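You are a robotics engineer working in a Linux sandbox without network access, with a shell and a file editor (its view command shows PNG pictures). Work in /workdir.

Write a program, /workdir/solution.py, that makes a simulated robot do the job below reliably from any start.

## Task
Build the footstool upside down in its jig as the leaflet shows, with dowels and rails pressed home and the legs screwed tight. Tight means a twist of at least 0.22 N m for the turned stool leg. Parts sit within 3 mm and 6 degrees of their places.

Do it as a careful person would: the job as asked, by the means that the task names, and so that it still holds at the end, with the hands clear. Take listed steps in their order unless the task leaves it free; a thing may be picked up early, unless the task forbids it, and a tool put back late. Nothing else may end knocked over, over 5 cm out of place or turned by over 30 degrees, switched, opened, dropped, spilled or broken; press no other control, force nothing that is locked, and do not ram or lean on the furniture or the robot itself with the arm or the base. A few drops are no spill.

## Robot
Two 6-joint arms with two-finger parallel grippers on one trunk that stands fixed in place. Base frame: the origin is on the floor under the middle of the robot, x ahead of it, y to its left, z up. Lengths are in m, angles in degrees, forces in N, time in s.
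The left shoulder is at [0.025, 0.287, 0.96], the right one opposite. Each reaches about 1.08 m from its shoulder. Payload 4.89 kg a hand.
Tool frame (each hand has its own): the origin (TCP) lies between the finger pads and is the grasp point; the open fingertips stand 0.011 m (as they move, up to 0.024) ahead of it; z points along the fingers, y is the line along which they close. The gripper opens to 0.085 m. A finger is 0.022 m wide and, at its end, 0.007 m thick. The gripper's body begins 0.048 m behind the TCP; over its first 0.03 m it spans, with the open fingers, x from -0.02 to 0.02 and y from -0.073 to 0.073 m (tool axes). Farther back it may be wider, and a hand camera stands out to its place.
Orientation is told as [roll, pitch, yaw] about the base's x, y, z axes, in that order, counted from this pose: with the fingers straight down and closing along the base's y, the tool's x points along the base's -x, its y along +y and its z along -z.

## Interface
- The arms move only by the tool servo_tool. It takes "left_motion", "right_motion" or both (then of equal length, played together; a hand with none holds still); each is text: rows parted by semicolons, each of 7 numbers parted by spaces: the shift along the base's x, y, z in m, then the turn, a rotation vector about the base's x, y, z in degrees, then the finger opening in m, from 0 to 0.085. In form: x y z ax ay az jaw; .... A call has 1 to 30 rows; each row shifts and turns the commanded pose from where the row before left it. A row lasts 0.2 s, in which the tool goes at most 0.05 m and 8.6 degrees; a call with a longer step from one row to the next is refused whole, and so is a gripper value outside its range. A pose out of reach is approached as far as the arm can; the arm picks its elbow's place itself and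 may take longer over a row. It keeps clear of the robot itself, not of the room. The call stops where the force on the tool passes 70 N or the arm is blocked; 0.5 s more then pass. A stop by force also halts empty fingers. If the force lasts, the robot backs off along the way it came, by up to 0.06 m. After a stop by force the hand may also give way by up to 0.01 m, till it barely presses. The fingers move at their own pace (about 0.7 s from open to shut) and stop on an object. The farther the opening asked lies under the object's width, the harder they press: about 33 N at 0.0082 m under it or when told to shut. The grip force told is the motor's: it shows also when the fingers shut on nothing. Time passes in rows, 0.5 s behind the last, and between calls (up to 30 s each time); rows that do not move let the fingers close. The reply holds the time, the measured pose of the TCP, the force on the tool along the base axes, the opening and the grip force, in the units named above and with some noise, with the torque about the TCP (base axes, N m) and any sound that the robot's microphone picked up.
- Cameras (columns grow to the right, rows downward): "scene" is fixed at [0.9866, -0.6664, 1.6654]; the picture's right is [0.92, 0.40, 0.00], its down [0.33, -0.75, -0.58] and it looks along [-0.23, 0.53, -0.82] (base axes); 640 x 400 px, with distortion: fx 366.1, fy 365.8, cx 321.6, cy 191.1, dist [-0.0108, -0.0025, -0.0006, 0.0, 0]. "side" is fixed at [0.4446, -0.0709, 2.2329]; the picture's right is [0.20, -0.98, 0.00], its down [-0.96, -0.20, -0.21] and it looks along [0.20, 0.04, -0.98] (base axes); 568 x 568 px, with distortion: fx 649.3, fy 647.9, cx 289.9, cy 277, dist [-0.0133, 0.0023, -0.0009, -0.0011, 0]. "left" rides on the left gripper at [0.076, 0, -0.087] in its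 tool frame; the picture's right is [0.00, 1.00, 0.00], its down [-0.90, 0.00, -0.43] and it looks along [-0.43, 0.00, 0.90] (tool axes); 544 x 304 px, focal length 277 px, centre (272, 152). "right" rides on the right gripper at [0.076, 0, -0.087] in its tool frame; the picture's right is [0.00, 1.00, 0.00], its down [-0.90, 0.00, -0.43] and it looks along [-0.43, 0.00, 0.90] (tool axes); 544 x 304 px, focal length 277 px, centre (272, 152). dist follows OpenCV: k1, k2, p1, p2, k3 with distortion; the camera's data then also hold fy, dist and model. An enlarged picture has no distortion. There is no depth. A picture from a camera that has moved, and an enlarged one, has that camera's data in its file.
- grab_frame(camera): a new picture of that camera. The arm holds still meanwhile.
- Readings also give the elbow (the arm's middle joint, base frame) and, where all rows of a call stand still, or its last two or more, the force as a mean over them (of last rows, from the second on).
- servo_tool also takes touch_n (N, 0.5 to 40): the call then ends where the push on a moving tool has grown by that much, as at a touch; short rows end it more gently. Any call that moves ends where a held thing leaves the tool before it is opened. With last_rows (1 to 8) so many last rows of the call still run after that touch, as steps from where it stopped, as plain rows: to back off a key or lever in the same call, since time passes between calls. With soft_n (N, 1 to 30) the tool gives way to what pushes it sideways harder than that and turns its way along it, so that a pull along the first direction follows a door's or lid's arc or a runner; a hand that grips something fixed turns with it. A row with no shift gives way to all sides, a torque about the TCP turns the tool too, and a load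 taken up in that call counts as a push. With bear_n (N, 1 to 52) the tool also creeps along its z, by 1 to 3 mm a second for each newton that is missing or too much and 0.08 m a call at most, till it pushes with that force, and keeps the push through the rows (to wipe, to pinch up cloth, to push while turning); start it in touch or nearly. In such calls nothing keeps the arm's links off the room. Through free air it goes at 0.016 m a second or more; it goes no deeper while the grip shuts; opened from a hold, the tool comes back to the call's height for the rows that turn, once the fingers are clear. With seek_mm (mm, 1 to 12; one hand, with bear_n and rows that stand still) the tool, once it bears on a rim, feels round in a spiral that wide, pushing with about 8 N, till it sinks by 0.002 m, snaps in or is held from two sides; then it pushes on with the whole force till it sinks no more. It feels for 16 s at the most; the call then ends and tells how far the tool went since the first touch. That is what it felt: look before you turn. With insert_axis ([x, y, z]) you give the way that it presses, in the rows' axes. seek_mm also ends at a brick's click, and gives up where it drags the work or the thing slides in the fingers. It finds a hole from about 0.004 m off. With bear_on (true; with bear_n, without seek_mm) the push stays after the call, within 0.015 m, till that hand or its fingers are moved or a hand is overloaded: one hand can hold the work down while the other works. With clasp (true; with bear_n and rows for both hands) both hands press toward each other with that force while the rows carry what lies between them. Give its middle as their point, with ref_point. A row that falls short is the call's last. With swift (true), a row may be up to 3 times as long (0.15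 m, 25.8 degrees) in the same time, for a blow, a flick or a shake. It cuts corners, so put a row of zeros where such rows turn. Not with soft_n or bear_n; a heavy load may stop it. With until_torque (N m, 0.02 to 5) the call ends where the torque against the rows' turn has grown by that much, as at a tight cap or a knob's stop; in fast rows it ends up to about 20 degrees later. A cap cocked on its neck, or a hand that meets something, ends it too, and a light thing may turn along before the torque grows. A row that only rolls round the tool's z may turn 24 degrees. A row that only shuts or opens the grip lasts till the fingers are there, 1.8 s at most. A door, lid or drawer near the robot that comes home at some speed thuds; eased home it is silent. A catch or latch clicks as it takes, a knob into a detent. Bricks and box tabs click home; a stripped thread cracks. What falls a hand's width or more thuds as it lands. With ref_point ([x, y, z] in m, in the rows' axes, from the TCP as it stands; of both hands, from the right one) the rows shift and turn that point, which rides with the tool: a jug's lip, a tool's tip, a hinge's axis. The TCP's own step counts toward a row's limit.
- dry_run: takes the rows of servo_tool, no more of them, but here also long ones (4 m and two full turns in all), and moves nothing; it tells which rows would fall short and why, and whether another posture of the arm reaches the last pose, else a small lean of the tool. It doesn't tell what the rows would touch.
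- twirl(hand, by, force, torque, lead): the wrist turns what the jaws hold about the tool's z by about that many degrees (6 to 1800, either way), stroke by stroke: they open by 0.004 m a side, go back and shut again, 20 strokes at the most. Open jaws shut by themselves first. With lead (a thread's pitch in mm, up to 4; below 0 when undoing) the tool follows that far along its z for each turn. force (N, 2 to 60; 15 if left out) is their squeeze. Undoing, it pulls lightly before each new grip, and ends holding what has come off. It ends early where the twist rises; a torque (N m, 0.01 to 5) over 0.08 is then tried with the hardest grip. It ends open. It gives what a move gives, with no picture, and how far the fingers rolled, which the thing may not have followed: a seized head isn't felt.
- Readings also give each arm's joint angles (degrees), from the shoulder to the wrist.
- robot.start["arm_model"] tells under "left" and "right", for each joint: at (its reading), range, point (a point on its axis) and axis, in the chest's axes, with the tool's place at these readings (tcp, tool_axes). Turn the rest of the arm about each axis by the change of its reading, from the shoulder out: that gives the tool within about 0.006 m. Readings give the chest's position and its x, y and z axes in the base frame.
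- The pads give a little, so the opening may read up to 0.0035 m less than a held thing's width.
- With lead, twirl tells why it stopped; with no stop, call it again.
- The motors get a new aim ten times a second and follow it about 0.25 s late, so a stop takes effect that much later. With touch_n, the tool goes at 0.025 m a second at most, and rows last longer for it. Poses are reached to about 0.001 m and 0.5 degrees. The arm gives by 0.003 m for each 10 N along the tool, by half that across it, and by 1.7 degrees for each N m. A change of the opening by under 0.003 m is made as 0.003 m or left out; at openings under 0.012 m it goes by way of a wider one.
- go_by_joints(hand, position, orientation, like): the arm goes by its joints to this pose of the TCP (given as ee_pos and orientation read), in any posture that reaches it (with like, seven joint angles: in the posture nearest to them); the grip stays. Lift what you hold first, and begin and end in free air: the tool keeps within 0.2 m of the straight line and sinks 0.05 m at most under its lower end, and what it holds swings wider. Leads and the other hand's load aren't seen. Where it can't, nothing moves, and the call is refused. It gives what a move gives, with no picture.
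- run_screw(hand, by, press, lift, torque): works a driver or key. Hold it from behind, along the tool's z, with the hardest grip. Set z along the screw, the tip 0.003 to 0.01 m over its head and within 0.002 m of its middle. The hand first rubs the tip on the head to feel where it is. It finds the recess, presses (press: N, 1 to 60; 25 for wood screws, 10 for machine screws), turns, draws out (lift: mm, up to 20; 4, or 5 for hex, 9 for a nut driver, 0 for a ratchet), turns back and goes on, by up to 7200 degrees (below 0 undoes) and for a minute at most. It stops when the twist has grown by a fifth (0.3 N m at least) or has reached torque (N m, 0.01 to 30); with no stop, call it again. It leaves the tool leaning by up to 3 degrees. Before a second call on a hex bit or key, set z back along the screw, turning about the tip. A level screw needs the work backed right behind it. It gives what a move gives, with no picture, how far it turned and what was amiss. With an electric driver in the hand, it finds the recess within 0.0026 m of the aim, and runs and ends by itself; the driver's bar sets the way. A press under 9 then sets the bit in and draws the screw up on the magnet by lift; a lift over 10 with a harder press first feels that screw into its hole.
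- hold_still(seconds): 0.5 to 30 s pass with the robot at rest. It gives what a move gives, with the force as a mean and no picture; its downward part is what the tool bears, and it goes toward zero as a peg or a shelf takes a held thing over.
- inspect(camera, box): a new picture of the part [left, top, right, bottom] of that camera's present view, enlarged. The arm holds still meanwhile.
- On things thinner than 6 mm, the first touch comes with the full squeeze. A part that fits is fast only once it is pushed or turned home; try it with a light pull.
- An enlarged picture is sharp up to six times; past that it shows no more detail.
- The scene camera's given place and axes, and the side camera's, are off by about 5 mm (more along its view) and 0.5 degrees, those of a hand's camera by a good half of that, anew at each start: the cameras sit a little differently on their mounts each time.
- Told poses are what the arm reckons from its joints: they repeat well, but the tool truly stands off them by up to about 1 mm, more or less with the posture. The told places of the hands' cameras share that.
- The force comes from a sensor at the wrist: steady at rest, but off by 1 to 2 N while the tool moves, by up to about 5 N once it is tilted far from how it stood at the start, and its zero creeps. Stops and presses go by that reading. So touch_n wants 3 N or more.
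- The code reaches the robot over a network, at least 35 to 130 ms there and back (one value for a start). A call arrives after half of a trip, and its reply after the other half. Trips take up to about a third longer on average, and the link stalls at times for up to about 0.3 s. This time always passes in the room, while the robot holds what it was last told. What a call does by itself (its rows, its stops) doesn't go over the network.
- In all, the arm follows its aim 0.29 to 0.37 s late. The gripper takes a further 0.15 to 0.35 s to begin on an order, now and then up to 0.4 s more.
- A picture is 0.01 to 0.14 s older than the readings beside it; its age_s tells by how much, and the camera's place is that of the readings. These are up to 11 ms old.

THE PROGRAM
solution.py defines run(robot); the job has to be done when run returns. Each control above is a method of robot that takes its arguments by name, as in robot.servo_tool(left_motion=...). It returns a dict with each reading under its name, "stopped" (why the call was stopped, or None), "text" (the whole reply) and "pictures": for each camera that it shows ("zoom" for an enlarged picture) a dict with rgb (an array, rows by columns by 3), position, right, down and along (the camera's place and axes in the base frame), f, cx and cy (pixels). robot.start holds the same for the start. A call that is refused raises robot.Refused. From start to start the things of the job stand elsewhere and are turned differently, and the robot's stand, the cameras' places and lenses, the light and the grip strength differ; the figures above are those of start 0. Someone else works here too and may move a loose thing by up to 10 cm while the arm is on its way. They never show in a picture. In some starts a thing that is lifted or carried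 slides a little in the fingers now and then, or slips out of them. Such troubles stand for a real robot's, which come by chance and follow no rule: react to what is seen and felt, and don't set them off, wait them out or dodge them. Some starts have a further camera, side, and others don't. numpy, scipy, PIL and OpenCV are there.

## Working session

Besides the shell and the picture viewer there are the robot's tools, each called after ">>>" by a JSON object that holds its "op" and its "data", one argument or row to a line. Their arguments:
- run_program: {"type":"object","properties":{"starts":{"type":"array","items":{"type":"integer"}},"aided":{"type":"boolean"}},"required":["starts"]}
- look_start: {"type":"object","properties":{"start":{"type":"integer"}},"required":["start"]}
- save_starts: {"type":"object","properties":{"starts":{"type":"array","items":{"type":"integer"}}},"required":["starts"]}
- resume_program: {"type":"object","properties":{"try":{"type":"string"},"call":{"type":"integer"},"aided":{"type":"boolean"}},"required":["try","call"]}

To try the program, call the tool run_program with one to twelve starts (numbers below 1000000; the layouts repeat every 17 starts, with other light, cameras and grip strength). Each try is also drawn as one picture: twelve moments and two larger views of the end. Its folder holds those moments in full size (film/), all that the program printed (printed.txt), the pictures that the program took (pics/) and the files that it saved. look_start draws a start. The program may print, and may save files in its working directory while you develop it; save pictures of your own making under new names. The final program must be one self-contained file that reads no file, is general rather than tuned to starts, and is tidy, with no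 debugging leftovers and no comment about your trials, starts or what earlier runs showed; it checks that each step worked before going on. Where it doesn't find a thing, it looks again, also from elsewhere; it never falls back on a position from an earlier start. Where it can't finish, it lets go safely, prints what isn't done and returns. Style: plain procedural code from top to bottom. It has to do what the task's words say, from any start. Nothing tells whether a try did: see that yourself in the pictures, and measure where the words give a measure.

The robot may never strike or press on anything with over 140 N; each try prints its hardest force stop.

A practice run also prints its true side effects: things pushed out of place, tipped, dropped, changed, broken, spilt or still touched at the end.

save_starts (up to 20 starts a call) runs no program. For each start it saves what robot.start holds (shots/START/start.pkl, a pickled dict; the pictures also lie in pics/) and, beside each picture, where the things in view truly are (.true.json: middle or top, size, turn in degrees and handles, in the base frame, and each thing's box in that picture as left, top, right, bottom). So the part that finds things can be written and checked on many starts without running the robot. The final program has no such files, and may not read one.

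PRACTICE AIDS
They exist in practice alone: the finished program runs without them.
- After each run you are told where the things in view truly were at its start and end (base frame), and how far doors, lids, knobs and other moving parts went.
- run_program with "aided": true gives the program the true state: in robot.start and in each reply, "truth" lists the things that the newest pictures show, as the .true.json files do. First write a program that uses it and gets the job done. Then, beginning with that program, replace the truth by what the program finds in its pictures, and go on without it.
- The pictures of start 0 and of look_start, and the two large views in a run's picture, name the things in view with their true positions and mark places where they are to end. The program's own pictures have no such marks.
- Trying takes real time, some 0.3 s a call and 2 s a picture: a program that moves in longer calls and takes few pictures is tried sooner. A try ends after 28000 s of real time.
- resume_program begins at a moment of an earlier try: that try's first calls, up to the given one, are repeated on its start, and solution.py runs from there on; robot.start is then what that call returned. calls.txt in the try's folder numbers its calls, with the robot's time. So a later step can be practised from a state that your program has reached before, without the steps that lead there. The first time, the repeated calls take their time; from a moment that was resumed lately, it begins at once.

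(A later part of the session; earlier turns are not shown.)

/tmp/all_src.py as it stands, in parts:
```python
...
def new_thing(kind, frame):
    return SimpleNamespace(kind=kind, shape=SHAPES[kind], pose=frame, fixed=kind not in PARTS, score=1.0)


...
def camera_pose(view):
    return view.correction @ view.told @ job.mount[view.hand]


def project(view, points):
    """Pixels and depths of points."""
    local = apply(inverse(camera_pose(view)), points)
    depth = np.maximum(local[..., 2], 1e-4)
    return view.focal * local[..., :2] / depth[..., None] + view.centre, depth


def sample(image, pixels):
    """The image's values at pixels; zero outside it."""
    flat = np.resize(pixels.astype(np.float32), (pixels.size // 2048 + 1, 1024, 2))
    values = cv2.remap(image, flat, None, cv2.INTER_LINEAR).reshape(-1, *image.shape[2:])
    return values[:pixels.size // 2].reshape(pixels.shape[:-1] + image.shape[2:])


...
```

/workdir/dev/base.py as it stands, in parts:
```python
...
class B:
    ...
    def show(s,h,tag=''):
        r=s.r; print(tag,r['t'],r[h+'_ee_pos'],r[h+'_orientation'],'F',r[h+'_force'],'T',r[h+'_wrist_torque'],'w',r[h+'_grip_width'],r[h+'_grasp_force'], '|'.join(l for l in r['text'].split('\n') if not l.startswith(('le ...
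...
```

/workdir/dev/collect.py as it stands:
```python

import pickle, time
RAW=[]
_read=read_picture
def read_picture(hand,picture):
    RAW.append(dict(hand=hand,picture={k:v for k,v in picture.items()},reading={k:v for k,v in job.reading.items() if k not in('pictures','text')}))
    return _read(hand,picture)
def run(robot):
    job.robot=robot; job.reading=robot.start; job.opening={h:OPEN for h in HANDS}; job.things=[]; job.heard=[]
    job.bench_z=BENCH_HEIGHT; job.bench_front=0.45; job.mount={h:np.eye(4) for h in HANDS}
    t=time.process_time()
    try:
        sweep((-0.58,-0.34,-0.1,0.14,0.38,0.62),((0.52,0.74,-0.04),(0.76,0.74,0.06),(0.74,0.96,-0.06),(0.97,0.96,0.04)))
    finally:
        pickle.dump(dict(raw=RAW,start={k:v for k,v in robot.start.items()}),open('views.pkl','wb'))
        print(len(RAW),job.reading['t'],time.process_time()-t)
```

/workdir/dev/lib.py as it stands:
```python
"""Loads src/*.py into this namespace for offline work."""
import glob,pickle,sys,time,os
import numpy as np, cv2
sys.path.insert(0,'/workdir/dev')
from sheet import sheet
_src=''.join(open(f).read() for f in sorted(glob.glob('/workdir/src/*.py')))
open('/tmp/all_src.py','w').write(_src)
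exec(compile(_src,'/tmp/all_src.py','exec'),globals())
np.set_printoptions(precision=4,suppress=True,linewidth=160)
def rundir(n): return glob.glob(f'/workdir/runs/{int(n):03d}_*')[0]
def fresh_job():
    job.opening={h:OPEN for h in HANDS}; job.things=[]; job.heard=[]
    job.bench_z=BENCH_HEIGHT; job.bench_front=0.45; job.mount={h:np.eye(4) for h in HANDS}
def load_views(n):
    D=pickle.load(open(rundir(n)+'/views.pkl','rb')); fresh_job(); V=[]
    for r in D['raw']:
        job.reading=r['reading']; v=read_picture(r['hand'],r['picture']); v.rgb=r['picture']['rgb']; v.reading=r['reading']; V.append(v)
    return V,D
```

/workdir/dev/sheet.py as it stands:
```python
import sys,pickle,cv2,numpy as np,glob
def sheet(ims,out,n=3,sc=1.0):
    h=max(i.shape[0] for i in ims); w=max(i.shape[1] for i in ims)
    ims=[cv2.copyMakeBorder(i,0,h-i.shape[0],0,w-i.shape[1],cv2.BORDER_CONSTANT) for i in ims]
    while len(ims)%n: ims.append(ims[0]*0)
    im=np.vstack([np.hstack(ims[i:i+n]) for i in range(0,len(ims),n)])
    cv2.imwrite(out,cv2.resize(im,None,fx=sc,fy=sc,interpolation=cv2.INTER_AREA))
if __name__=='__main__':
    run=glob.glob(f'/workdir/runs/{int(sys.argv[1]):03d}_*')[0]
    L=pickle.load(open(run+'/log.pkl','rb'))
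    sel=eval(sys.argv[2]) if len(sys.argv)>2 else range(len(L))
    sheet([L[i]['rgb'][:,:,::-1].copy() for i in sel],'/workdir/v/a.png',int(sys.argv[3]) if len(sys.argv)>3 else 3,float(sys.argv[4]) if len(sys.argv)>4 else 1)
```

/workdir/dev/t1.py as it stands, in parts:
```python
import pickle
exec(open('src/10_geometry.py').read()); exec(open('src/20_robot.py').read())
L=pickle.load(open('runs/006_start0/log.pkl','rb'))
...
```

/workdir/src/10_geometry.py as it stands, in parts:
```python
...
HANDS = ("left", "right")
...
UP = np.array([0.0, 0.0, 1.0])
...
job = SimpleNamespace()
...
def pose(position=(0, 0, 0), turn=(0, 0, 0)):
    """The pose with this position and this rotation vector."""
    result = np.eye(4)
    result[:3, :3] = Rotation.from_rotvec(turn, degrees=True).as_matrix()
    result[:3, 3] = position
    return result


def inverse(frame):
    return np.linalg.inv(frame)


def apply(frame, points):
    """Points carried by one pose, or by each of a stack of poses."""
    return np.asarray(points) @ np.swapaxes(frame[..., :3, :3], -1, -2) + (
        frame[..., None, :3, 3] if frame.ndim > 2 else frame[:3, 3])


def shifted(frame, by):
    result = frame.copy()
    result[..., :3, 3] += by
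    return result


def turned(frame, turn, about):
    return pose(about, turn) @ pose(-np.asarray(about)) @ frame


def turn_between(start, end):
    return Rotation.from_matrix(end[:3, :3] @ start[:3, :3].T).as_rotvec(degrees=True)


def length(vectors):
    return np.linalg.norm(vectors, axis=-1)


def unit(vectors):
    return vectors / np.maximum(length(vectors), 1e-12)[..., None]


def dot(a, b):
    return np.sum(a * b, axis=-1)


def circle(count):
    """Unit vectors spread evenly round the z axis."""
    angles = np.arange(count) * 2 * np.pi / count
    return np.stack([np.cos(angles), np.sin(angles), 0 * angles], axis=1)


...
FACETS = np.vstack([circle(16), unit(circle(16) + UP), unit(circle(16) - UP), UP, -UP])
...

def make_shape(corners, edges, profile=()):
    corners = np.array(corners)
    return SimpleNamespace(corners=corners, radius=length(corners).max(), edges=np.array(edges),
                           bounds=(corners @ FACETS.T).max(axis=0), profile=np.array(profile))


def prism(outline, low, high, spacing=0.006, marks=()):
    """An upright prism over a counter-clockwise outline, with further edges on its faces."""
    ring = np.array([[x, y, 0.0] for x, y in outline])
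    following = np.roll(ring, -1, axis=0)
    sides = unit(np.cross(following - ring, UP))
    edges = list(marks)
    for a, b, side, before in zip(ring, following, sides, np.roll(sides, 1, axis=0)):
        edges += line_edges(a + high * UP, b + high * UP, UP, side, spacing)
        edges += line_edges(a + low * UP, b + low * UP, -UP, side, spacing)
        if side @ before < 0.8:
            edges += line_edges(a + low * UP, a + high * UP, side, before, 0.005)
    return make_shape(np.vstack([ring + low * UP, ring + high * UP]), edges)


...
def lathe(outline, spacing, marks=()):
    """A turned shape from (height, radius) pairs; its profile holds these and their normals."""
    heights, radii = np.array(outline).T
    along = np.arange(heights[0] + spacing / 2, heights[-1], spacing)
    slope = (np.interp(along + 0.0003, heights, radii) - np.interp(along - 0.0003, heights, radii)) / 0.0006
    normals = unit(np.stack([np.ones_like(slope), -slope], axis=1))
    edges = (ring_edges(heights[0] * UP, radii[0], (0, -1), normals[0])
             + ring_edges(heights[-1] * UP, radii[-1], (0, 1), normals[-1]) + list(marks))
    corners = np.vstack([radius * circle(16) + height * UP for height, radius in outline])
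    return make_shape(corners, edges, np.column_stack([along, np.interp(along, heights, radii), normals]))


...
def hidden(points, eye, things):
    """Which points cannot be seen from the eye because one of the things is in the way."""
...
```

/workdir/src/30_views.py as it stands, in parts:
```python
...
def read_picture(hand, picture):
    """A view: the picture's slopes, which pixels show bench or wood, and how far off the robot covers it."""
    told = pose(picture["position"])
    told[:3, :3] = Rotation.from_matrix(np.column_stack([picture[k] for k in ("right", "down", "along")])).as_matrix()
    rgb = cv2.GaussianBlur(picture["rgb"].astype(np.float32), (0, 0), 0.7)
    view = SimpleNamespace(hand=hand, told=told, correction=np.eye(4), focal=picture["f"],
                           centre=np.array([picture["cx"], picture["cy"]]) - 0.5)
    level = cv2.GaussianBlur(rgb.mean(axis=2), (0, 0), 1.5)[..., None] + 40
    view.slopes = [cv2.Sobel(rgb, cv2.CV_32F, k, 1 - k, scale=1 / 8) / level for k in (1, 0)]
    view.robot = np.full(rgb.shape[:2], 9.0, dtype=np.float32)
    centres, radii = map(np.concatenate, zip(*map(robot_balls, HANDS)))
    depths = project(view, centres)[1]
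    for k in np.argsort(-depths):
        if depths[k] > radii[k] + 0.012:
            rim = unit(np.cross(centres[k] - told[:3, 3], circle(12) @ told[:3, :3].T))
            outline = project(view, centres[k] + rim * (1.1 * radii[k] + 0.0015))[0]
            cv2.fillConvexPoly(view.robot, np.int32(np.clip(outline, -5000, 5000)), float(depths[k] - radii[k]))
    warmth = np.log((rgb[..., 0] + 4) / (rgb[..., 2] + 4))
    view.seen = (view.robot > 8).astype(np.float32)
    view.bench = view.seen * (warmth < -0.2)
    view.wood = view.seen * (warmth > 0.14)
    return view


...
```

View /workdir/v/a.png

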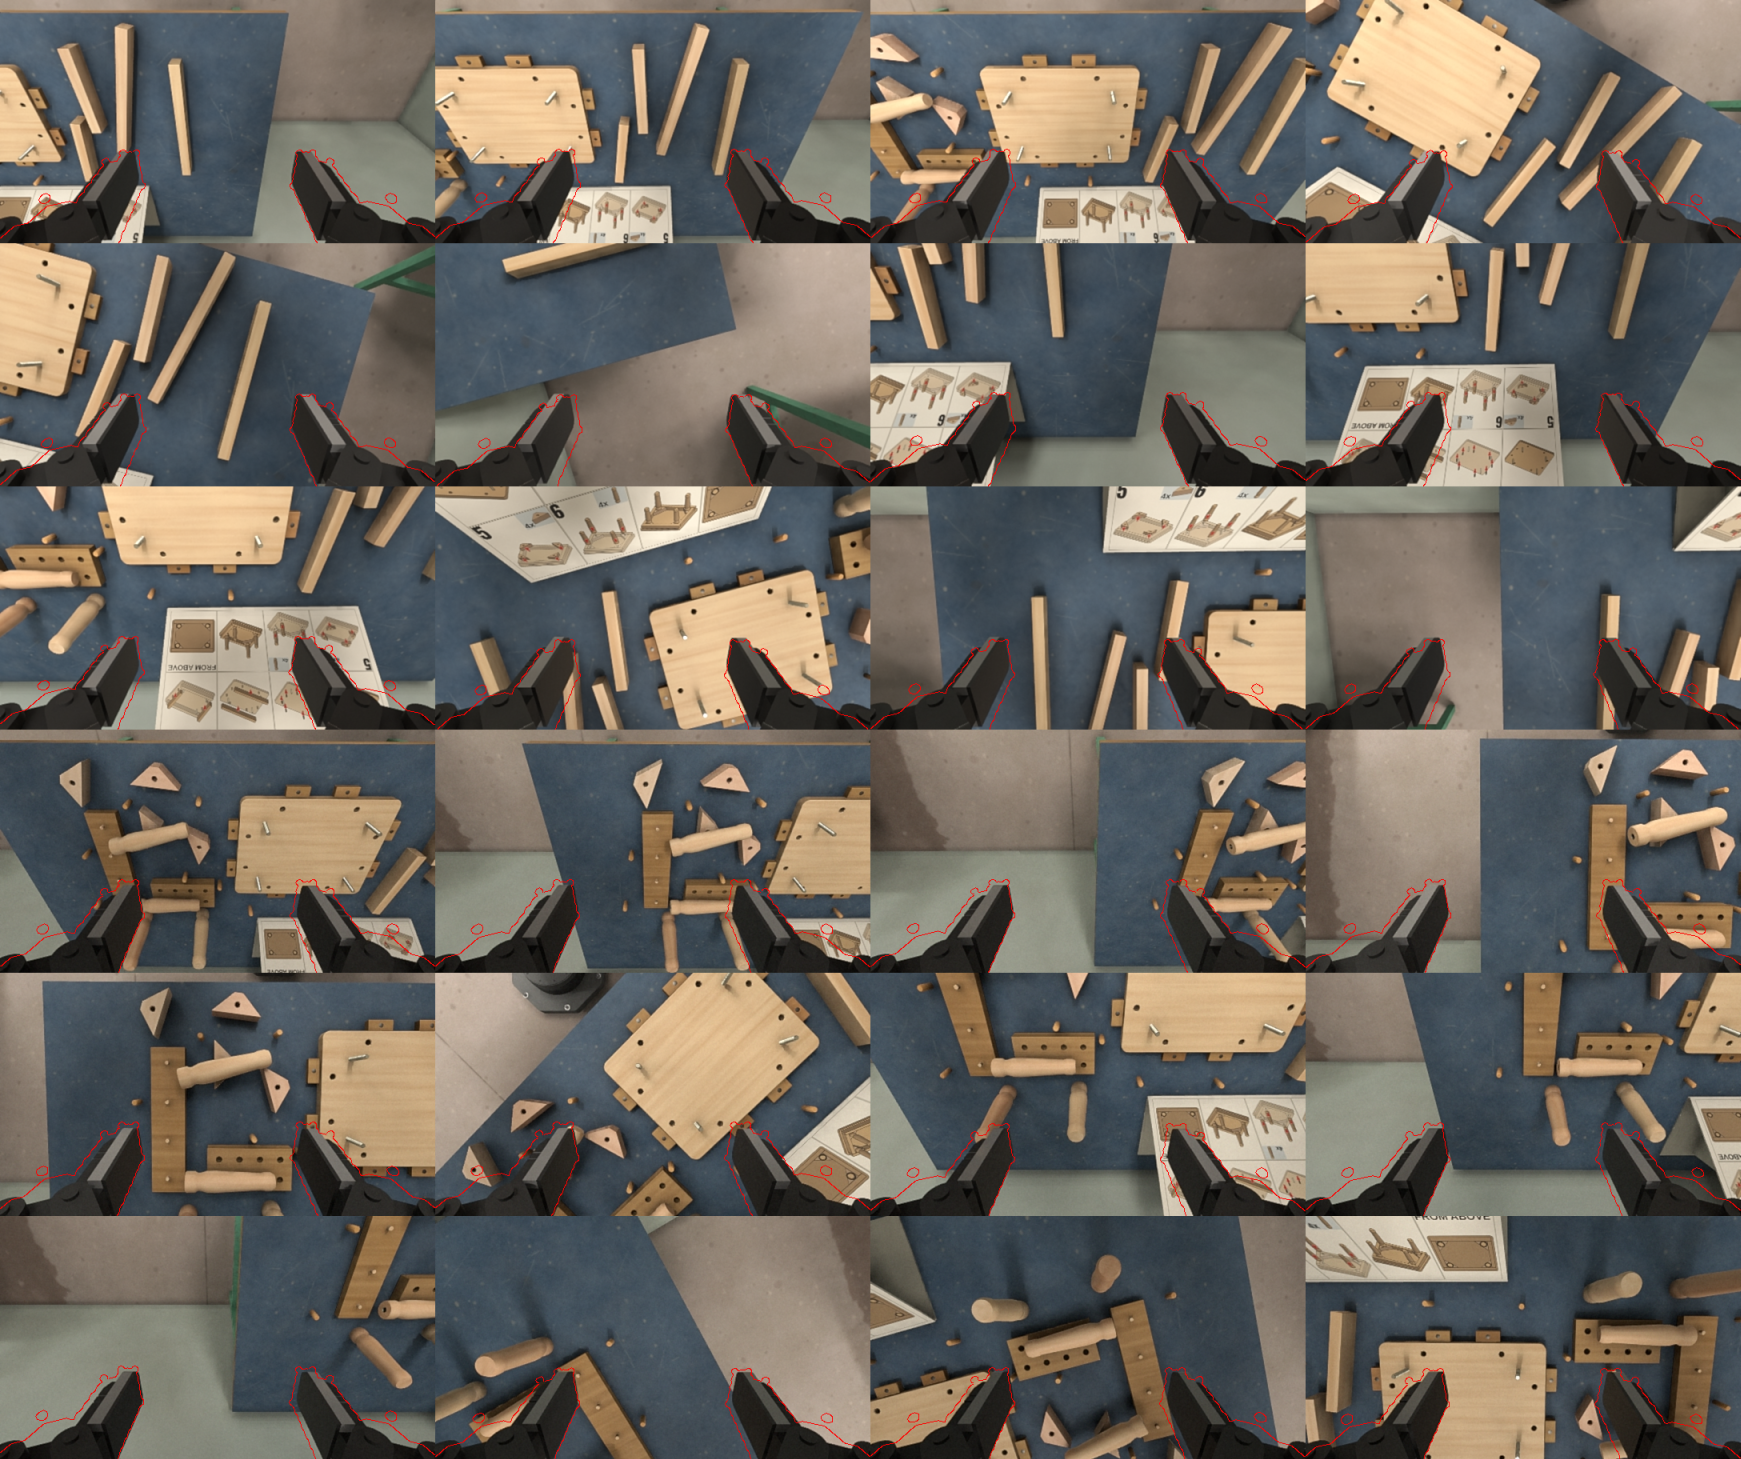

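```bash
cd /workdir; cat > src/40_fitting.py <<'E'
# ---------------------------------------------------------------- fitting shapes to pictures

def outline(thing, eye):
    """Points and directions of those edges and contours of a thing that face the eye."""
    eye = apply(inverse(thing.pose), eye)
    points, tangents, face, other_face = thing.shape.edges.transpose(1, 0, 2)
    to_eye = unit(eye - points)
    facing = np.maximum(dot(face, to_eye), dot(other_face, to_eye)) > 0.08
    points, tangents = [points[facing]], [tangents[facing]]
    if len(thing.shape.profile):
        height, radius, outward, upward = thing.shape.profile.T[..., None]
        toward = unit(eye * (1, 1, 0))
        share = (radius - upward * (eye[2] - height) / outward) / (length(eye[:2]) + 1e-9)
        seen = np.abs(share[:, 0]) < 0.95
        for side in (1, -1):
            out = share * toward + side * np.sqrt(np.maximum(1 - share ** 2, 0)) * np.cross(UP, toward)
            points.append((radius * out + height * UP)[seen])
            tangents.append((outward * UP - upward * out)[seen])
    return apply(thing.pose, np.vstack(points)), np.vstack(tangents) @ thing.pose[:3, :3].T


def visible_outline(thing, view, things):
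    """The outline that a view shows, as points and the normals of their planes of sight."""
    eye = camera_pose(view)[:3, 3]
    points, tangents = outline(thing, eye)
    pixels, depths = project(view, points)
    normals = np.cross(unit(points - eye), tangents)
    keep = (length(normals) > 0.3) & np.all((pixels > 4) & (pixels < np.array(view.seen.shape[::-1]) - 5), axis=1)
    keep[keep] = view.robot[tuple(np.int32(pixels[keep, ::-1].T + 0.5))] > depths[keep] - 0.002
    if keep.any():
        keep[keep] = ~hidden(points[keep], eye, [other for other in things if other is not thing])
    return points[keep], unit(normals[keep])


def edge_matches(view, points, normals, reach):
    """Looks across each outline point for the nearest edge in the picture.

    Gives the normals in pixels per metre, the edges' offsets in pixels and how plain they are (0 to 1)."""
    pixels, depths = project(view, points)
    across = normals @ camera_pose(view)[:3, :2]
    scale = view.focal / depths / length(across)
    across = unit(across)
    width = np.clip(reach * scale, 1.0, 12)[:, None]
    steps = np.arange(-np.ceil(2 * width.max()) - 1, np.ceil(2 * width.max()) + 1.1, 0.75)
    dx, dy = (sample(slope, pixels[:, None] + steps[:, None] * across[:, None]) for slope in view.slopes)
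    nx, ny = across.T[..., None, None]
    contrast, askew = length(dx * nx + dy * ny), length(dx * ny - dy * nx)
    before, at, after = contrast[:, :-2], contrast[:, 1:-1], contrast[:, 2:]
    offsets = steps[1:-1] + 0.375 * (after - before) / np.maximum(2 * at - before - after, 1e-9)
    plain = np.maximum(at - 1.5 * askew[:, 1:-1], 0) * ((at >= before) & (at > after))
    plain = plain ** 2 / (plain ** 2 + 0.025 ** 2)
    best = np.arange(len(points)), (plain * np.exp(-0.5 * (steps[1:-1] / width) ** 2)).argmax(axis=1)
    return normals * scale[:, None], np.where(plain[best] > 0, offsets[best], 0), plain[best]


def twist_rows(points, normals, about):
    """How a shift and a turn about a point move outline points across their edges."""
    return np.hstack([normals, np.radians(np.cross(points - about, normals))])


def robust_step(rows, offsets, weights, spread, drift, tolerance):
    """Least squares that shuns outliers; the unknowns, already off by drift, stay within about spread."""
    step = np.zeros(rows.shape[1])
    for _ in range(4):
        weighted = rows.T * weights / (1 + ((offsets - rows @ step) / tolerance) ** 2) ** 2
        step = np.linalg.solve(weighted @ rows + np.diag(spread ** -2.0), weighted @ offsets - drift / spread ** 2)
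    return step


def twist_between(start, end):
    return np.concatenate([end[:3, 3] - start[:3, 3], turn_between(start, end)])


def twisted(frame, twist):
    return shifted(turned(frame, twist[3:], frame[:3, 3]), twist[:3])


def fit(thing, views, things, spread, reaches=(0.003, 0.002, 0.001, 0.0005)):
    """Moves a thing's pose onto its edges in the views and scores how much of its outline they show."""
    start, spread = thing.pose, np.array(spread, dtype=float)
    thing.score, thing.evidence = 0.0, 0
    views = [view for view in views if in_view(view, thing)]
    for reach in reaches:
        found = [(points, *edge_matches(view, points, normals, reach)) for view in views
                 for points, normals in [visible_outline(thing, view, things)] if len(points)]
        if not found:
            return
        points, normals, offsets, plain = map(np.concatenate, zip(*found))
        rows = twist_rows(points, normals, thing.pose[:3, 3])
        step = robust_step(rows, offsets, plain, spread, twist_between(start, thing.pose),
                           np.maximum(2 * reach * length(normals), 1.2))
        thing.pose = twisted(thing.pose, step)
    misfit = (offsets - rows @ step) / (0.8 + 0.0005 * length(normals))
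    thing.evidence = len(points)
    thing.score = np.sum(plain * np.exp(-misfit ** 4)) / (len(points) + 10)


def in_view(view, thing):
    pixel, depth = project(view, thing.pose[:3, 3])
    margin = view.focal * thing.shape.radius / depth
    return depth > 0.02 and np.all((pixel > -margin) & (pixel < np.array(view.seen.shape[::-1]) + margin))


def bench_share(thing, views):
    """How much of the room that a thing should fill shows bare bench in the views."""
    points = apply(thing.pose, thing.shape.core)
    counts = np.array([[sample(mask, project(view, points)[0]).sum() for mask in (view.bench, view.seen)]
                       for view in views]).sum(axis=0)
    return counts[0] / (counts[1] + 5)


def calibrate(seat_thing, views):
    """Finds how the cameras sit on their mounts, together with the seat's pose."""
    spread = np.array([0.01, 0.01, 0.01, 0.01, 0.01, 2] + [0.005, 0.005, 0.008, 0.5, 0.5, 0.5] * 2)
    for reach in (0.005, 0.004, 0.003, 0.002, 0.001, 0.001, 0.0005, 0.0005):
        found = []
        for view in views:
            points, normals = visible_outline(seat_thing, view, job.things)
            if len(points):
                normals, offsets, plain = edge_matches(view, points, normals, reach)
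                rows = np.zeros((len(points), 18))
                rows[:, :6] = twist_rows(points, normals, seat_thing.pose[:3, 3])
                first = 6 + 6 * HANDS.index(view.hand)
                rows[:, first:first + 6] = -twist_rows(apply(inverse(view.told), points), normals @ view.told[:3, :3],
                                                       job.mount[view.hand][:3, 3])
                found.append((rows, offsets, plain, np.maximum(2 * reach * length(normals), 1.2)))
        rows, offsets, plain, tolerance = map(np.concatenate, zip(*found))
        drift = np.concatenate([np.zeros(6)] + [twist_between(np.eye(4), job.mount[hand]) for hand in HANDS])
        step = robust_step(rows, offsets, plain, spread, drift, tolerance).reshape(3, 6)
        seat_thing.pose = twisted(seat_thing.pose, step[0])
        job.mount = {hand: twisted(job.mount[hand], twist) for hand, twist in zip(HANDS, step[1:])}


E
python3 - <<'E'
s=open('src/10_geometry.py').read()
s=s.replace('''def make_shape(corners, edges, profile=()):
    corners = np.array(corners)
    return SimpleNamespace(corners=corners, radius=length(corners).max(), edges=np.array(edges),
                           bounds=(corners @ FACETS.T).max(axis=0), profile=np.array(profile))
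''','''def make_shape(corners, edges, core, profile=()):
    """Core points lie a little inside the shape, all over it."""
    return SimpleNamespace(corners=corners, radius=length(corners).max(), edges=np.array(edges), core=core,
                           bounds=(corners @ FACETS.T).max(axis=0), profile=np.array(profile))
''')
s=s.replace('''    edges = list(marks)
    for a, b''','''    edges = []
    for a, b''')
s=s.replace('''    return make_shape(np.vstack([ring + low * UP, ring + high * UP]), edges)
''','''    core = np.array([point - 0.002 * (face + other_face) for point, _, face, other_face in edges[::3]])
    return make_shape(np.vstack([ring + low * UP, ring + high * UP]), edges + list(marks), core)
''')
s=s.replace('''    return make_shape(corners, edges, np.column_stack([along, np.interp(along, heights, radii), normals]))
''','''    profile = np.column_stack([along, np.interp(along, heights, radii), normals])
    core = np.vstack([(radius - 0.002) * circle(6) + height * UP for height, radius, _, _ in profile[1:-1:3]])
    return make_shape(corners, edges, core, profile)
''')
open('src/10_geometry.py','w').write(s)
E
cat >> dev/lib.py <<'E'
def draw(view,things,sc=2,occl=None,col=(0,255,0)):
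    im=cv2.resize(view.rgb[:,:,::-1],None,fx=sc,fy=sc,interpolation=cv2.INTER_CUBIC)
    for t in things:
        if not in_view(view,t): continue
        p,n=visible_outline(t,view,things if occl is None else occl)
        if not len(p): continue
        for q in (project(view,p)[0]+0.5)*sc-0.5: cv2.circle(im,tuple(np.int32(q*16+0.5).tolist()),10,col,-1,cv2.LINE_AA,4)
    return im
def ortho(view,z,img,x0=0.5,y0=-0.7,cell=0.0015,shape=(1040,540)):
    P=np.array([[view.focal,0,view.centre[0]],[0,view.focal,view.centre[1]],[0,0,1]])@inverse(camera_pose(view))[:3]
    H=P@np.array([[cell,0,x0],[0,cell,y0],[0,0,z],[0,0,1]])
    return cv2.warpPerspective(img,H,shape[::-1],flags=cv2.INTER_LINEAR|cv2.WARP_INVERSE_MAP)
E
python3 - <<'E'
import sys; sys.path.insert(0,'dev')
from lib import *
V,D=load_views(12)
ims=[]
for z in (0.74,0.758,0.771):
    n=sum(ortho(v,z,v.seen) for v in V); c=sum(ortho(v,z,v.rgb*v.seen[...,None]) for v in V)/(n[...,None]+1e-6)
    ims.append(np.uint8(c[:,:,::-1]))
b=sum(ortho(v,0.745,v.bench) for v in V)
ims.append(np.uint8(np.dstack([np.clip(b*100,0,255),np.clip(b*30,0,255),n*20])))
sheet([np.ascontiguousarray(np.rot90(i)[:,::-1]) for i in ims],'v/a.png',2,0.9)
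E
```

```text
(no output)
```

View /workdir/v/a.png

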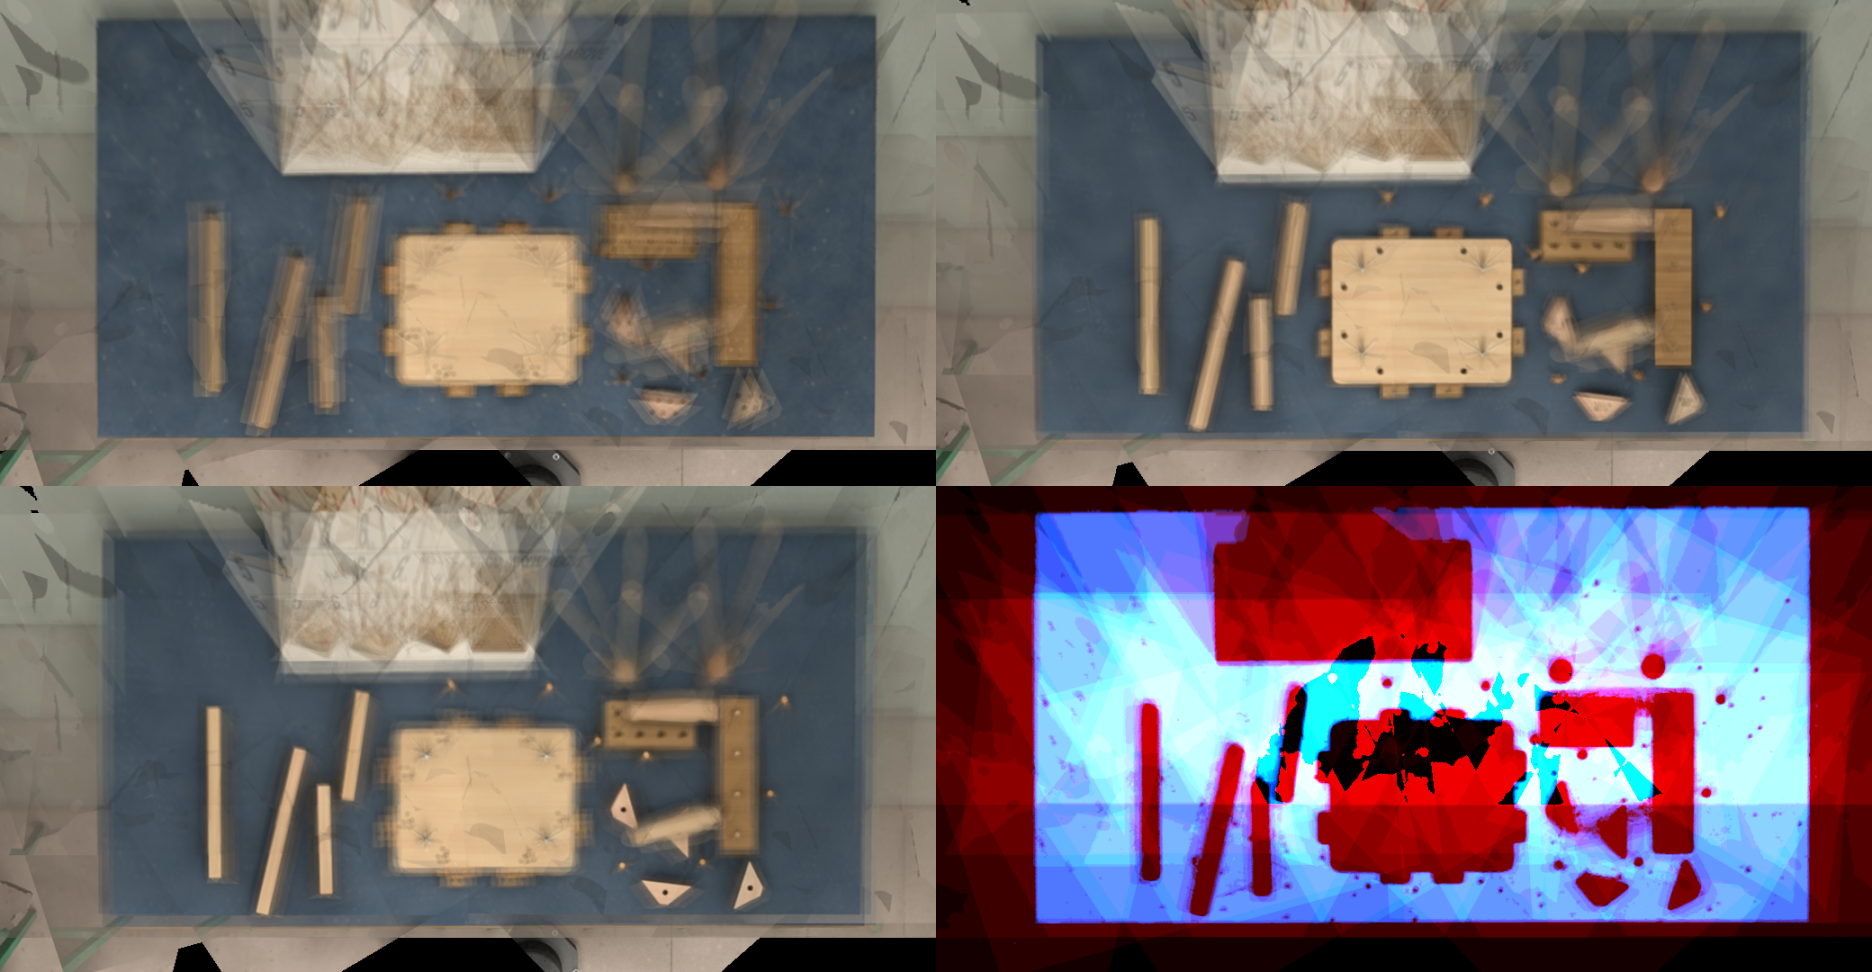

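```bash
cd /workdir; cat > src/50_finding.py <<'E'
# ---------------------------------------------------------------- finding things on the bench

# The bench is mapped in cells; a map's rows run along x and its columns along y.
CELL = 0.0015
MAP_CORNER = np.array([0.45, -0.85])
MAP_SIZE = (620, 1180)

# How each kind may rest: its turn from upright, the turn after which it looks the same from above,
# and how far its pose may differ from that (along and about x, y and z).
LEVEL = (0.004, 0.004, 0.0015, 0.2, 0.2, 4)
UPRIGHT = (0.004, 0.004, 0.0015, 3, 3, 4)
LOOSE = (0.005, 0.005, 0.005, 8, 8, 8)
RESTS = {
    "seat": [((0, 0, 0), 180, LEVEL)],
    "leaflet": [((0, -55, 0), 360, (0.01, 0.01, 0.01, 0.2, 4, 2))],
    "leg holder": [((0, 0, 0), 180, LEVEL)],
    "dowel holder": [((0, 0, 0), 180, LEVEL)],
    "long rail": [((0, 0, 0), 180, UPRIGHT), ((90, 0, 0), 360, LOOSE)],
    "short rail": [((0, 0, 0), 180, UPRIGHT), ((90, 0, 0), 360, LOOSE)],
    "leg": [((0, 0, 0), 1, UPRIGHT), ((0, 91, 0), 360, LOOSE), ((180, 0, 0), 1, UPRIGHT)],
    "block": [((0, 0, 0), 360, UPRIGHT), ((90, 0, 0), 180, LOOSE), ((-63.1, -30.7, -30.7), 360, LOOSE)],
    "dowel": [((0, 0, 0), 1, LOOSE), ((0, 90, 0), 180, LOOSE), ((0, 45, 0), 360, LOOSE)],
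}


def cells(points):
    """The map's rows and columns at these places."""
    return tuple(np.moveaxis(np.clip(np.int32((points[..., :2] - MAP_CORNER) / CELL + 0.5), 0,
                                     np.array(MAP_SIZE) - 1), -1, 0))


def on_map(view, image, z):
    """A view's image laid on the level plane at the height z."""
    lens = np.array([[view.focal, 0, view.centre[0]], [0, view.focal, view.centre[1]], [0, 0, 1]])
    plane = np.array([[0, CELL, MAP_CORNER[0]], [CELL, 0, MAP_CORNER[1]], [0, 0, z], [0, 0, 1]])
    return cv2.warpPerspective(image, lens @ inverse(camera_pose(view))[:3] @ plane, MAP_SIZE[::-1],
                               flags=cv2.INTER_LINEAR | cv2.WARP_INVERSE_MAP)


def level_map(views, z):
    """What the views show at one height: where a thing could be, and the edges there, as doubled angles."""
    seen, bench, wood, first, second = np.zeros((5, *MAP_SIZE), dtype=np.float32)
    for view in views:
        masks = on_map(view, np.dstack([view.seen, view.bench, view.wood]), z)
        left, top, wide, high = cv2.boundingRect(np.uint8(masks[..., 0] > 0.5))
        if wide:
            part = slice(top, top + high), slice(left, left + wide)
            tones, masks = on_map(view, view.tones, z)[part], masks[part]
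            dx, dy = (cv2.Sobel(tones, cv2.CV_32F, k, 1 - k, scale=1 / 8) for k in (0, 1))
            xx, yy, xy = (cv2.transform(product, np.ones((1, 3))) for product in (dx * dx, dy * dy, dx * dy))
            weight = cv2.erode(masks[..., 0], np.ones((5, 5))) / (xx + yy + 0.05 ** 2)
            for total, share in zip((seen, bench, wood, first, second),
                                    (*cv2.split(masks), (xx - yy) * weight, 2 * xy * weight)):
                total[part] += share
    return SimpleNamespace(room=(seen > 0.9) & (bench < 0.3 + 0.12 * seen), bench=bench > 0.3 + 0.12 * seen,
                           wood=wood / (seen + 0.1), edges=(first + 1j * second) / (seen + 1))


def find_bench(views):
    """Notes where the bench top is: the cells on it and its front edge."""
    bare = cv2.morphologyEx(np.uint8(level_map(views, job.bench_z).bench), cv2.MORPH_OPEN, np.ones((7, 7)))
    rim = max(cv2.findContours(cv2.dilate(bare, np.ones((15, 15))), cv2.RETR_EXTERNAL, cv2.CHAIN_APPROX_SIMPLE)[0],
              key=cv2.contourArea)
    top = cv2.erode(cv2.fillConvexPoly(np.zeros(MAP_SIZE, dtype=np.uint8), cv2.convexHull(rim), 1), np.ones((15, 15)))
    job.inset = cv2.distanceTransform(np.pad(top, 1), cv2.DIST_L2, 5)[1:-1, 1:-1] * CELL
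    job.bench_front = MAP_CORNER[0] + CELL * np.flatnonzero(top.any(axis=1))[0]


def height_map(things):
    """How high the things stand over the bench, cell by cell."""
    heights = np.zeros(MAP_SIZE, dtype=np.float32)
    for thing in sorted(things, key=top_of):
        footprint = cv2.convexHull(np.column_stack(cells(apply(thing.pose, thing.shape.corners))[::-1]))
        cv2.fillConvexPoly(heights, footprint, top_of(thing) - job.bench_z)
    return heights


def top_of(thing):
    return apply(thing.pose, thing.shape.corners)[:, 2].max()


def proposals(kind, rest, support, spots, levels, count):
    """The poses, at the given spots and resting at the support's height, whose outline shows best."""
    turn, period, _ = rest
    thing = new_thing(kind, pose(turn=turn))
    thing.pose[2, 3] = job.bench_z + support - apply(thing.pose, thing.shape.corners)[:, 2].min()
    points, tangents = outline(thing, np.array([0.001, 0.002, 100.0]))
    z = points[:, 2].min() if kind == "leaflet" else np.median(points[:, 2])
    keep = (np.abs(points[:, 2] - z) < 0.008) & (np.abs(tangents[:, 2]) < 0.8)
    points, tangents = (part[keep][::keep.sum() // 50 + 1] for part in (points, tangents))
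    core = apply(thing.pose, thing.shape.core)
    core = core[core[:, 2] > z - 0.008][::len(core) // 24 + 1] * (0.9, 0.9, 1)
    level, stride = levels(round(z / 0.003) * 0.003), 1 + int(thing.shape.radius / 0.06)
    middle = np.zeros(3) if kind != "leaflet" else points.mean(axis=0) * (1, 1, 0)
    spots = np.argwhere((spots & cv2.dilate(np.uint8(level.room), np.ones((3, 3))).astype(bool))[::stride, ::stride])
    spots = spots * stride * CELL + MAP_CORNER
    edges = cv2.GaussianBlur(np.dstack([level.edges.real, level.edges.imag]), (0, 0), 0.6 * stride) @ (1, 1j)
    best, yaws = np.zeros(len(spots)), np.zeros(len(spots))
    for yaw in np.arange(0, period, min(np.degrees(2 * stride * CELL / thing.shape.radius), 15)):
        spin = pose(turn=(0, 0, yaw))
        fits = np.arange(len(spots))
        if kind != "leaflet":
            for probes in (core[::5], core):
                fits = fits[level.room[cells(spots[fits, None] + apply(spin, probes)[:, :2])].mean(axis=1) > 0.7]
        directions = unit(apply(spin, tangents)[:, :2]) @ (1, 1j)
        scores = (edges[cells(spots[fits, None] + apply(spin, points - middle)[:, :2])]
                  @ -np.conj(directions) ** 2).real / len(points)
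        better = scores > best[fits]
        best[fits[better]], yaws[fits[better]] = scores[better], yaw
    found = []
    while len(found) < count and len(best) and best.max() > 0.1:
        k = best.argmax()
        found.append((best[k], pose((*spots[k], 0), (0, 0, yaws[k])) @ pose(-middle) @ thing.pose))
        best[length(spots - spots[k]) < min(0.5 * thing.shape.radius, 0.015)] = 0
    return found


E
python3 - <<'E'
s=open('src/30_views.py').read()
s=s.replace('''    level = cv2.GaussianBlur(rgb.mean(axis=2), (0, 0), 1.5)[..., None] + 40
    view.slopes = [cv2.Sobel(rgb, cv2.CV_32F, k, 1 - k, scale=1 / 8) / level for k in (1, 0)]
''','''    view.tones = np.log(rgb + 40)
    level = cv2.GaussianBlur(rgb.mean(axis=2), (0, 0), 1.5)[..., None] + 40
    view.slopes = [cv2.Sobel(rgb, cv2.CV_32F, k, 1 - k, scale=1 / 8) / level for k in (1, 0)]
''')
open('src/30_views.py','w').write(s)
E
cat > dev/t2.py <<'E'
import sys; sys.path.insert(0,'dev')
from lib import *
import functools
V,D=load_views(12)
t=time.time(); find_bench(V); print(job.bench_front,time.time()-t)
levels=functools.lru_cache(None)(lambda z: level_map(V,z))
for kind in RESTS:
  for rest in RESTS[kind][:2]:
    t=time.time()
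    P=proposals(kind,rest,0,job.inset>(0.05 if kind=='leaflet' else 0.0),levels,10 if kind=='dowel' else 4)
    print(kind,rest[0],round(time.time()-t,2))
    for s,p in P:
        t=time.time()
        th=new_thing(kind,p); fit(th,V,[],rest[2]); print('   %.2f'%s,p[:3,3],'->',th.pose[:3,3],'%.2f %d %.3f'%(th.score,th.evidence,bench_share(th,V)),round(time.time()-t,2))
E
python3 dev/t2.py
```

```text
0.579 0.4420301914215088
seat (0, 0, 0) 0.51
   0.25 [0.792 0.05  0.758] -> [0.7903 0.0498 0.7593] 0.51 4843 0.000 0.06
   0.11 [0.792 0.134 0.758] -> [0.7903 0.134  0.7573] 0.15 4936 0.159 0.06
   0.10 [0.792 0.068 0.758] -> [0.7909 0.0661 0.7567] 0.17 4844 0.189 0.06
leaflet (0, -55, 0) 0.86
   0.54 [0.9332 0.1768 0.8628] -> [0.9338 0.1778 0.8658] 0.29 845 0.390 0.03
   0.52 [0.9332 0.1618 0.8628] -> [0.9336 0.1632 0.8661] 0.31 795 0.418 0.03
   0.51 [0.9332 0.1993 0.8628] -> [0.9336 0.1948 0.8659] 0.27 850 0.434 0.03
   0.49 [0.9332 0.1393 0.8628] -> [0.9335 0.1382 0.8663] 0.29 771 0.437 0.03
leg holder (0, 0, 0) 0.67
   0.39 [ 0.8325 -0.3685  0.747 ] -> [ 0.8374 -0.3699  0.7516] 0.61 1120 0.118 0.03
   0.25 [0.882  0.0365 0.747 ] -> [0.8818 0.0367 0.75  ] 0.25 1696 0.000 0.03
   0.25 [0.8865 0.014  0.747 ] -> [0.8859 0.0135 0.7463] 0.19 1687 0.097 0.03
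   0.24 [0.882 0.059 0.747] -> [0.8819 0.0626 0.7502] 0.25 1731 0.011 0.03
dowel holder (0, 0, 0) 1.13
   0.36 [ 0.915  -0.226   0.7525] -> [ 0.9162 -0.2251  0.7527] 0.51 1812 0.001 0.03
   0.25 [ 0.915  -0.262   0.7525] -> [ 0.9163 -0.2615  0.7529] 0.33 1714 0.071 0.03
   0.16 [ 0.915  -0.241   0.7525] -> [ 0.9161 -0.2385  0.7535] 0.25 1779 0.065 0.03
   0.14 [ 0.915  -0.211   0.7525] -> [ 0.9164 -0.2115  0.7526] 0.26 1833 0.090 0.03
long rail (0, 0, 0) 0.66
   0.57 [0.7965 0.5    0.757 ] -> [0.7971 0.5018 0.7556] 0.67 962 0.000 0.02
   0.54 [0.7335 0.392  0.757 ] -> [0.7334 0.3906 0.7547] 0.72 915 0.001 0.02
   0.53 [0.8145 0.5    0.757 ] -> [0.8105 0.5018 0.7558] 0.57 985 0.105 0.02
   0.51 [0.7785 0.5    0.757 ] -> [0.7796 0.5018 0.7553] 0.58 933 0.074 0.02
long rail (90, 0, 0) 0.81
   0.45 [0.738 0.392 0.75 ] -> [0.737  0.3933 0.7528] 0.44 1140 0.129 0.03
   0.40 [0.72   0.3965 0.75  ] -> [0.7175 0.3979 0.7526] 0.40 1077 0.151 0.02
   0.39 [0.756  0.3875 0.75  ] -> [0.7547 0.389  0.753 ] 0.40 1179 0.276 0.02
   0.39 [0.801  0.5045 0.75  ] -> [0.8028 0.5042 0.7547] 0.33 1107 0.160 0.02
short rail (0, 0, 0) 0.74
   0.62 [0.876 0.269 0.757] -> [0.8751 0.2684 0.7577] 0.52 1041 0.000 0.03
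   0.62 [0.747 0.5   0.757] -> [0.7471 0.5017 0.7549] 0.65 561 0.002 0.02
   0.59 [0.846 0.503 0.757] -> [0.8468 0.5018 0.7565] 0.59 755 0.000 0.02
   0.57 [0.717 0.317 0.757] -> [0.7196 0.3174 0.7551] 0.63 657 0.000 0.02
short rail (90, 0, 0) 1.95
   0.42 [0.789 0.38  0.75 ] -> [0.787  0.3814 0.7532] 0.41 996 0.123 0.02
   0.41 [0.678 0.404 0.75 ] -> [0.6845 0.4058 0.752 ] 0.40 642 0.102 0.02
   0.39 [0.855 0.503 0.75 ] -> [0.8537 0.5036 0.7557] 0.27 1020 0.165 0.02
   0.38 [0.72  0.317 0.75 ] -> [0.7212 0.3173 0.7523] 0.31 844 0.109 0.02
leg (0, 0, 0) 0.33
leg (0, 91, 0) 2.82
   0.52 [0.681 0.404 0.757] -> [0.6786 0.4045 0.7556] 0.40 673 0.001 0.02
   0.52 [0.762 0.386 0.757] -> [0.7652 0.3845 0.7575] 0.40 958 0.003 0.02
   0.52 [0.789 0.38  0.757] -> [0.7976 0.3768 0.7576] 0.44 1073 0.003 0.03
   0.52 [0.696 0.401 0.757] -> [0.6931 0.4011 0.756 ] 0.39 712 0.000 0.02
block (0, 0, 0) 12.9
   0.63 [ 0.633  -0.25    0.7555] -> [ 0.6339 -0.2495  0.7555] 0.67 730 0.000 0.02
   0.63 [ 0.639  -0.391   0.7555] -> [ 0.6402 -0.3897  0.7562] 0.70 666 0.000 0.01
   0.63 [ 0.7695 -0.181   0.7555] -> [ 0.77   -0.1816  0.7566] 0.60 1145 0.000 0.02
   0.26 [0.81   0.371  0.7555] -> [0.8099 0.3696 0.7552] 0.21 1170 0.111 0.02
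block (90, 0, 0) 5.25
   0.58 [0.696  0.401  0.7535] -> [0.6976 0.4014 0.7545] 0.32 714 0.061 0.02
   0.58 [0.723  0.395  0.7535] -> [0.7259 0.3959 0.7548] 0.27 694 0.102 0.01
   0.57 [0.663  0.4085 0.7535] -> [0.6647 0.4099 0.7544] 0.28 656 0.077 0.01
   0.56 [0.789  0.5045 0.7535] -> [0.7885 0.5049 0.7577] 0.28 901 0.178 0.02
dowel (0, 0, 0) 0.14
   0.67 [ 0.7695 -0.1795  0.755 ] -> [ 0.7681 -0.1816  0.7562] 0.35 498 0.000 0.02
   0.66 [ 0.639 -0.391  0.755] -> [ 0.639  -0.3894  0.755 ] 0.32 326 0.000 0.01
   0.64 [ 0.6315 -0.25    0.755 ] -> [ 0.6324 -0.2496  0.755 ] 0.30 381 0.000 0.01
   0.55 [ 0.7965 -0.424   0.755 ] -> [ 0.7973 -0.4251  0.7568] 0.66 518 0.000 0.02
   0.55 [ 0.6825 -0.3115  0.755 ] -> [ 0.6827 -0.3117  0.756 ] 0.73 315 0.000 0.01
   0.54 [ 0.6765 -0.178   0.755 ] -> [ 0.6773 -0.177   0.7546] 0.56 357 0.009 0.01
   0.53 [ 0.861  -0.2185  0.755 ] -> [ 0.8614 -0.2178  0.7568] 0.62 657 0.000 0.02
   0.47 [ 0.9525 -0.448   0.755 ] -> [ 0.9537 -0.448   0.7577] 0.68 479 0.000 0.02
   0.40 [ 0.975  -0.0565  0.755 ] -> [ 0.9732 -0.0565  0.7576] 0.52 664 0.043 0.02
   0.39 [ 0.885  -0.1375  0.755 ] -> [ 0.8845 -0.1372  0.7579] 0.53 699 0.018 0.03
dowel (0, 90, 0) 2.89
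   0.33 [ 0.8805 -0.262   0.745 ] -> [ 0.8784 -0.2589  0.7502] 0.29 824 0.000 0.03
   0.33 [0.834 0.218 0.745] -> [0.833  0.2165 0.7474] 0.26 780 0.000 0.02
   0.33 [ 0.651 -0.271  0.745] -> [ 0.6503 -0.2759  0.7408] 0.28 447 0.122 0.01
   0.33 [0.7335 0.218  0.745 ] -> [0.7354 0.2171 0.7473] 0.22 462 0.000 0.02
   0.32 [0.672 0.149 0.745] -> [0.6716 0.1394 0.7448] 0.29 394 0.000 0.01
   0.32 [0.672 0.17  0.745] -> [0.672  0.1699 0.7465] 0.34 389 0.000 0.01
   0.32 [ 0.8805 -0.253   0.745 ] -> [ 0.8785 -0.2531  0.7501] 0.28 825 0.000 0.02
   0.32 [ 0.8805 -0.2845  0.745 ] -> [ 0.879  -0.2851  0.7512] 0.31 772 0.000 0.03
   0.32 [ 0.6525 -0.253   0.745 ] -> [ 0.6526 -0.2562  0.7409] 0.28 438 0.039 0.01
   0.32 [ 0.8805 -0.274   0.745 ] -> [ 0.8789 -0.2831  0.7511] 0.31 794 0.000 0.02/tmp/all_src.py:813: RuntimeWarning: Mean of empty slice.
  fits = fits[level.room[cells(spots[fits, None] + apply(spin, probes)[:, :2])].mean(axis=1) > 0.7]
numpy/_core/_methods.py:136: RuntimeWarning: invalid value encountered in divide
  ret = um.true_divide(
```

```bash
cd /workdir; sed -i 's/sweep((-0.58,-0.34,-0.1,0.14,0.38,0.62)/sweep((-0.48,-0.27,-0.06,0.2,0.48)/' dev/collect.py; cat src/*.py dev/collect.py > solution.py; python3 -c "import solution"
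```

```text
(no output)
```

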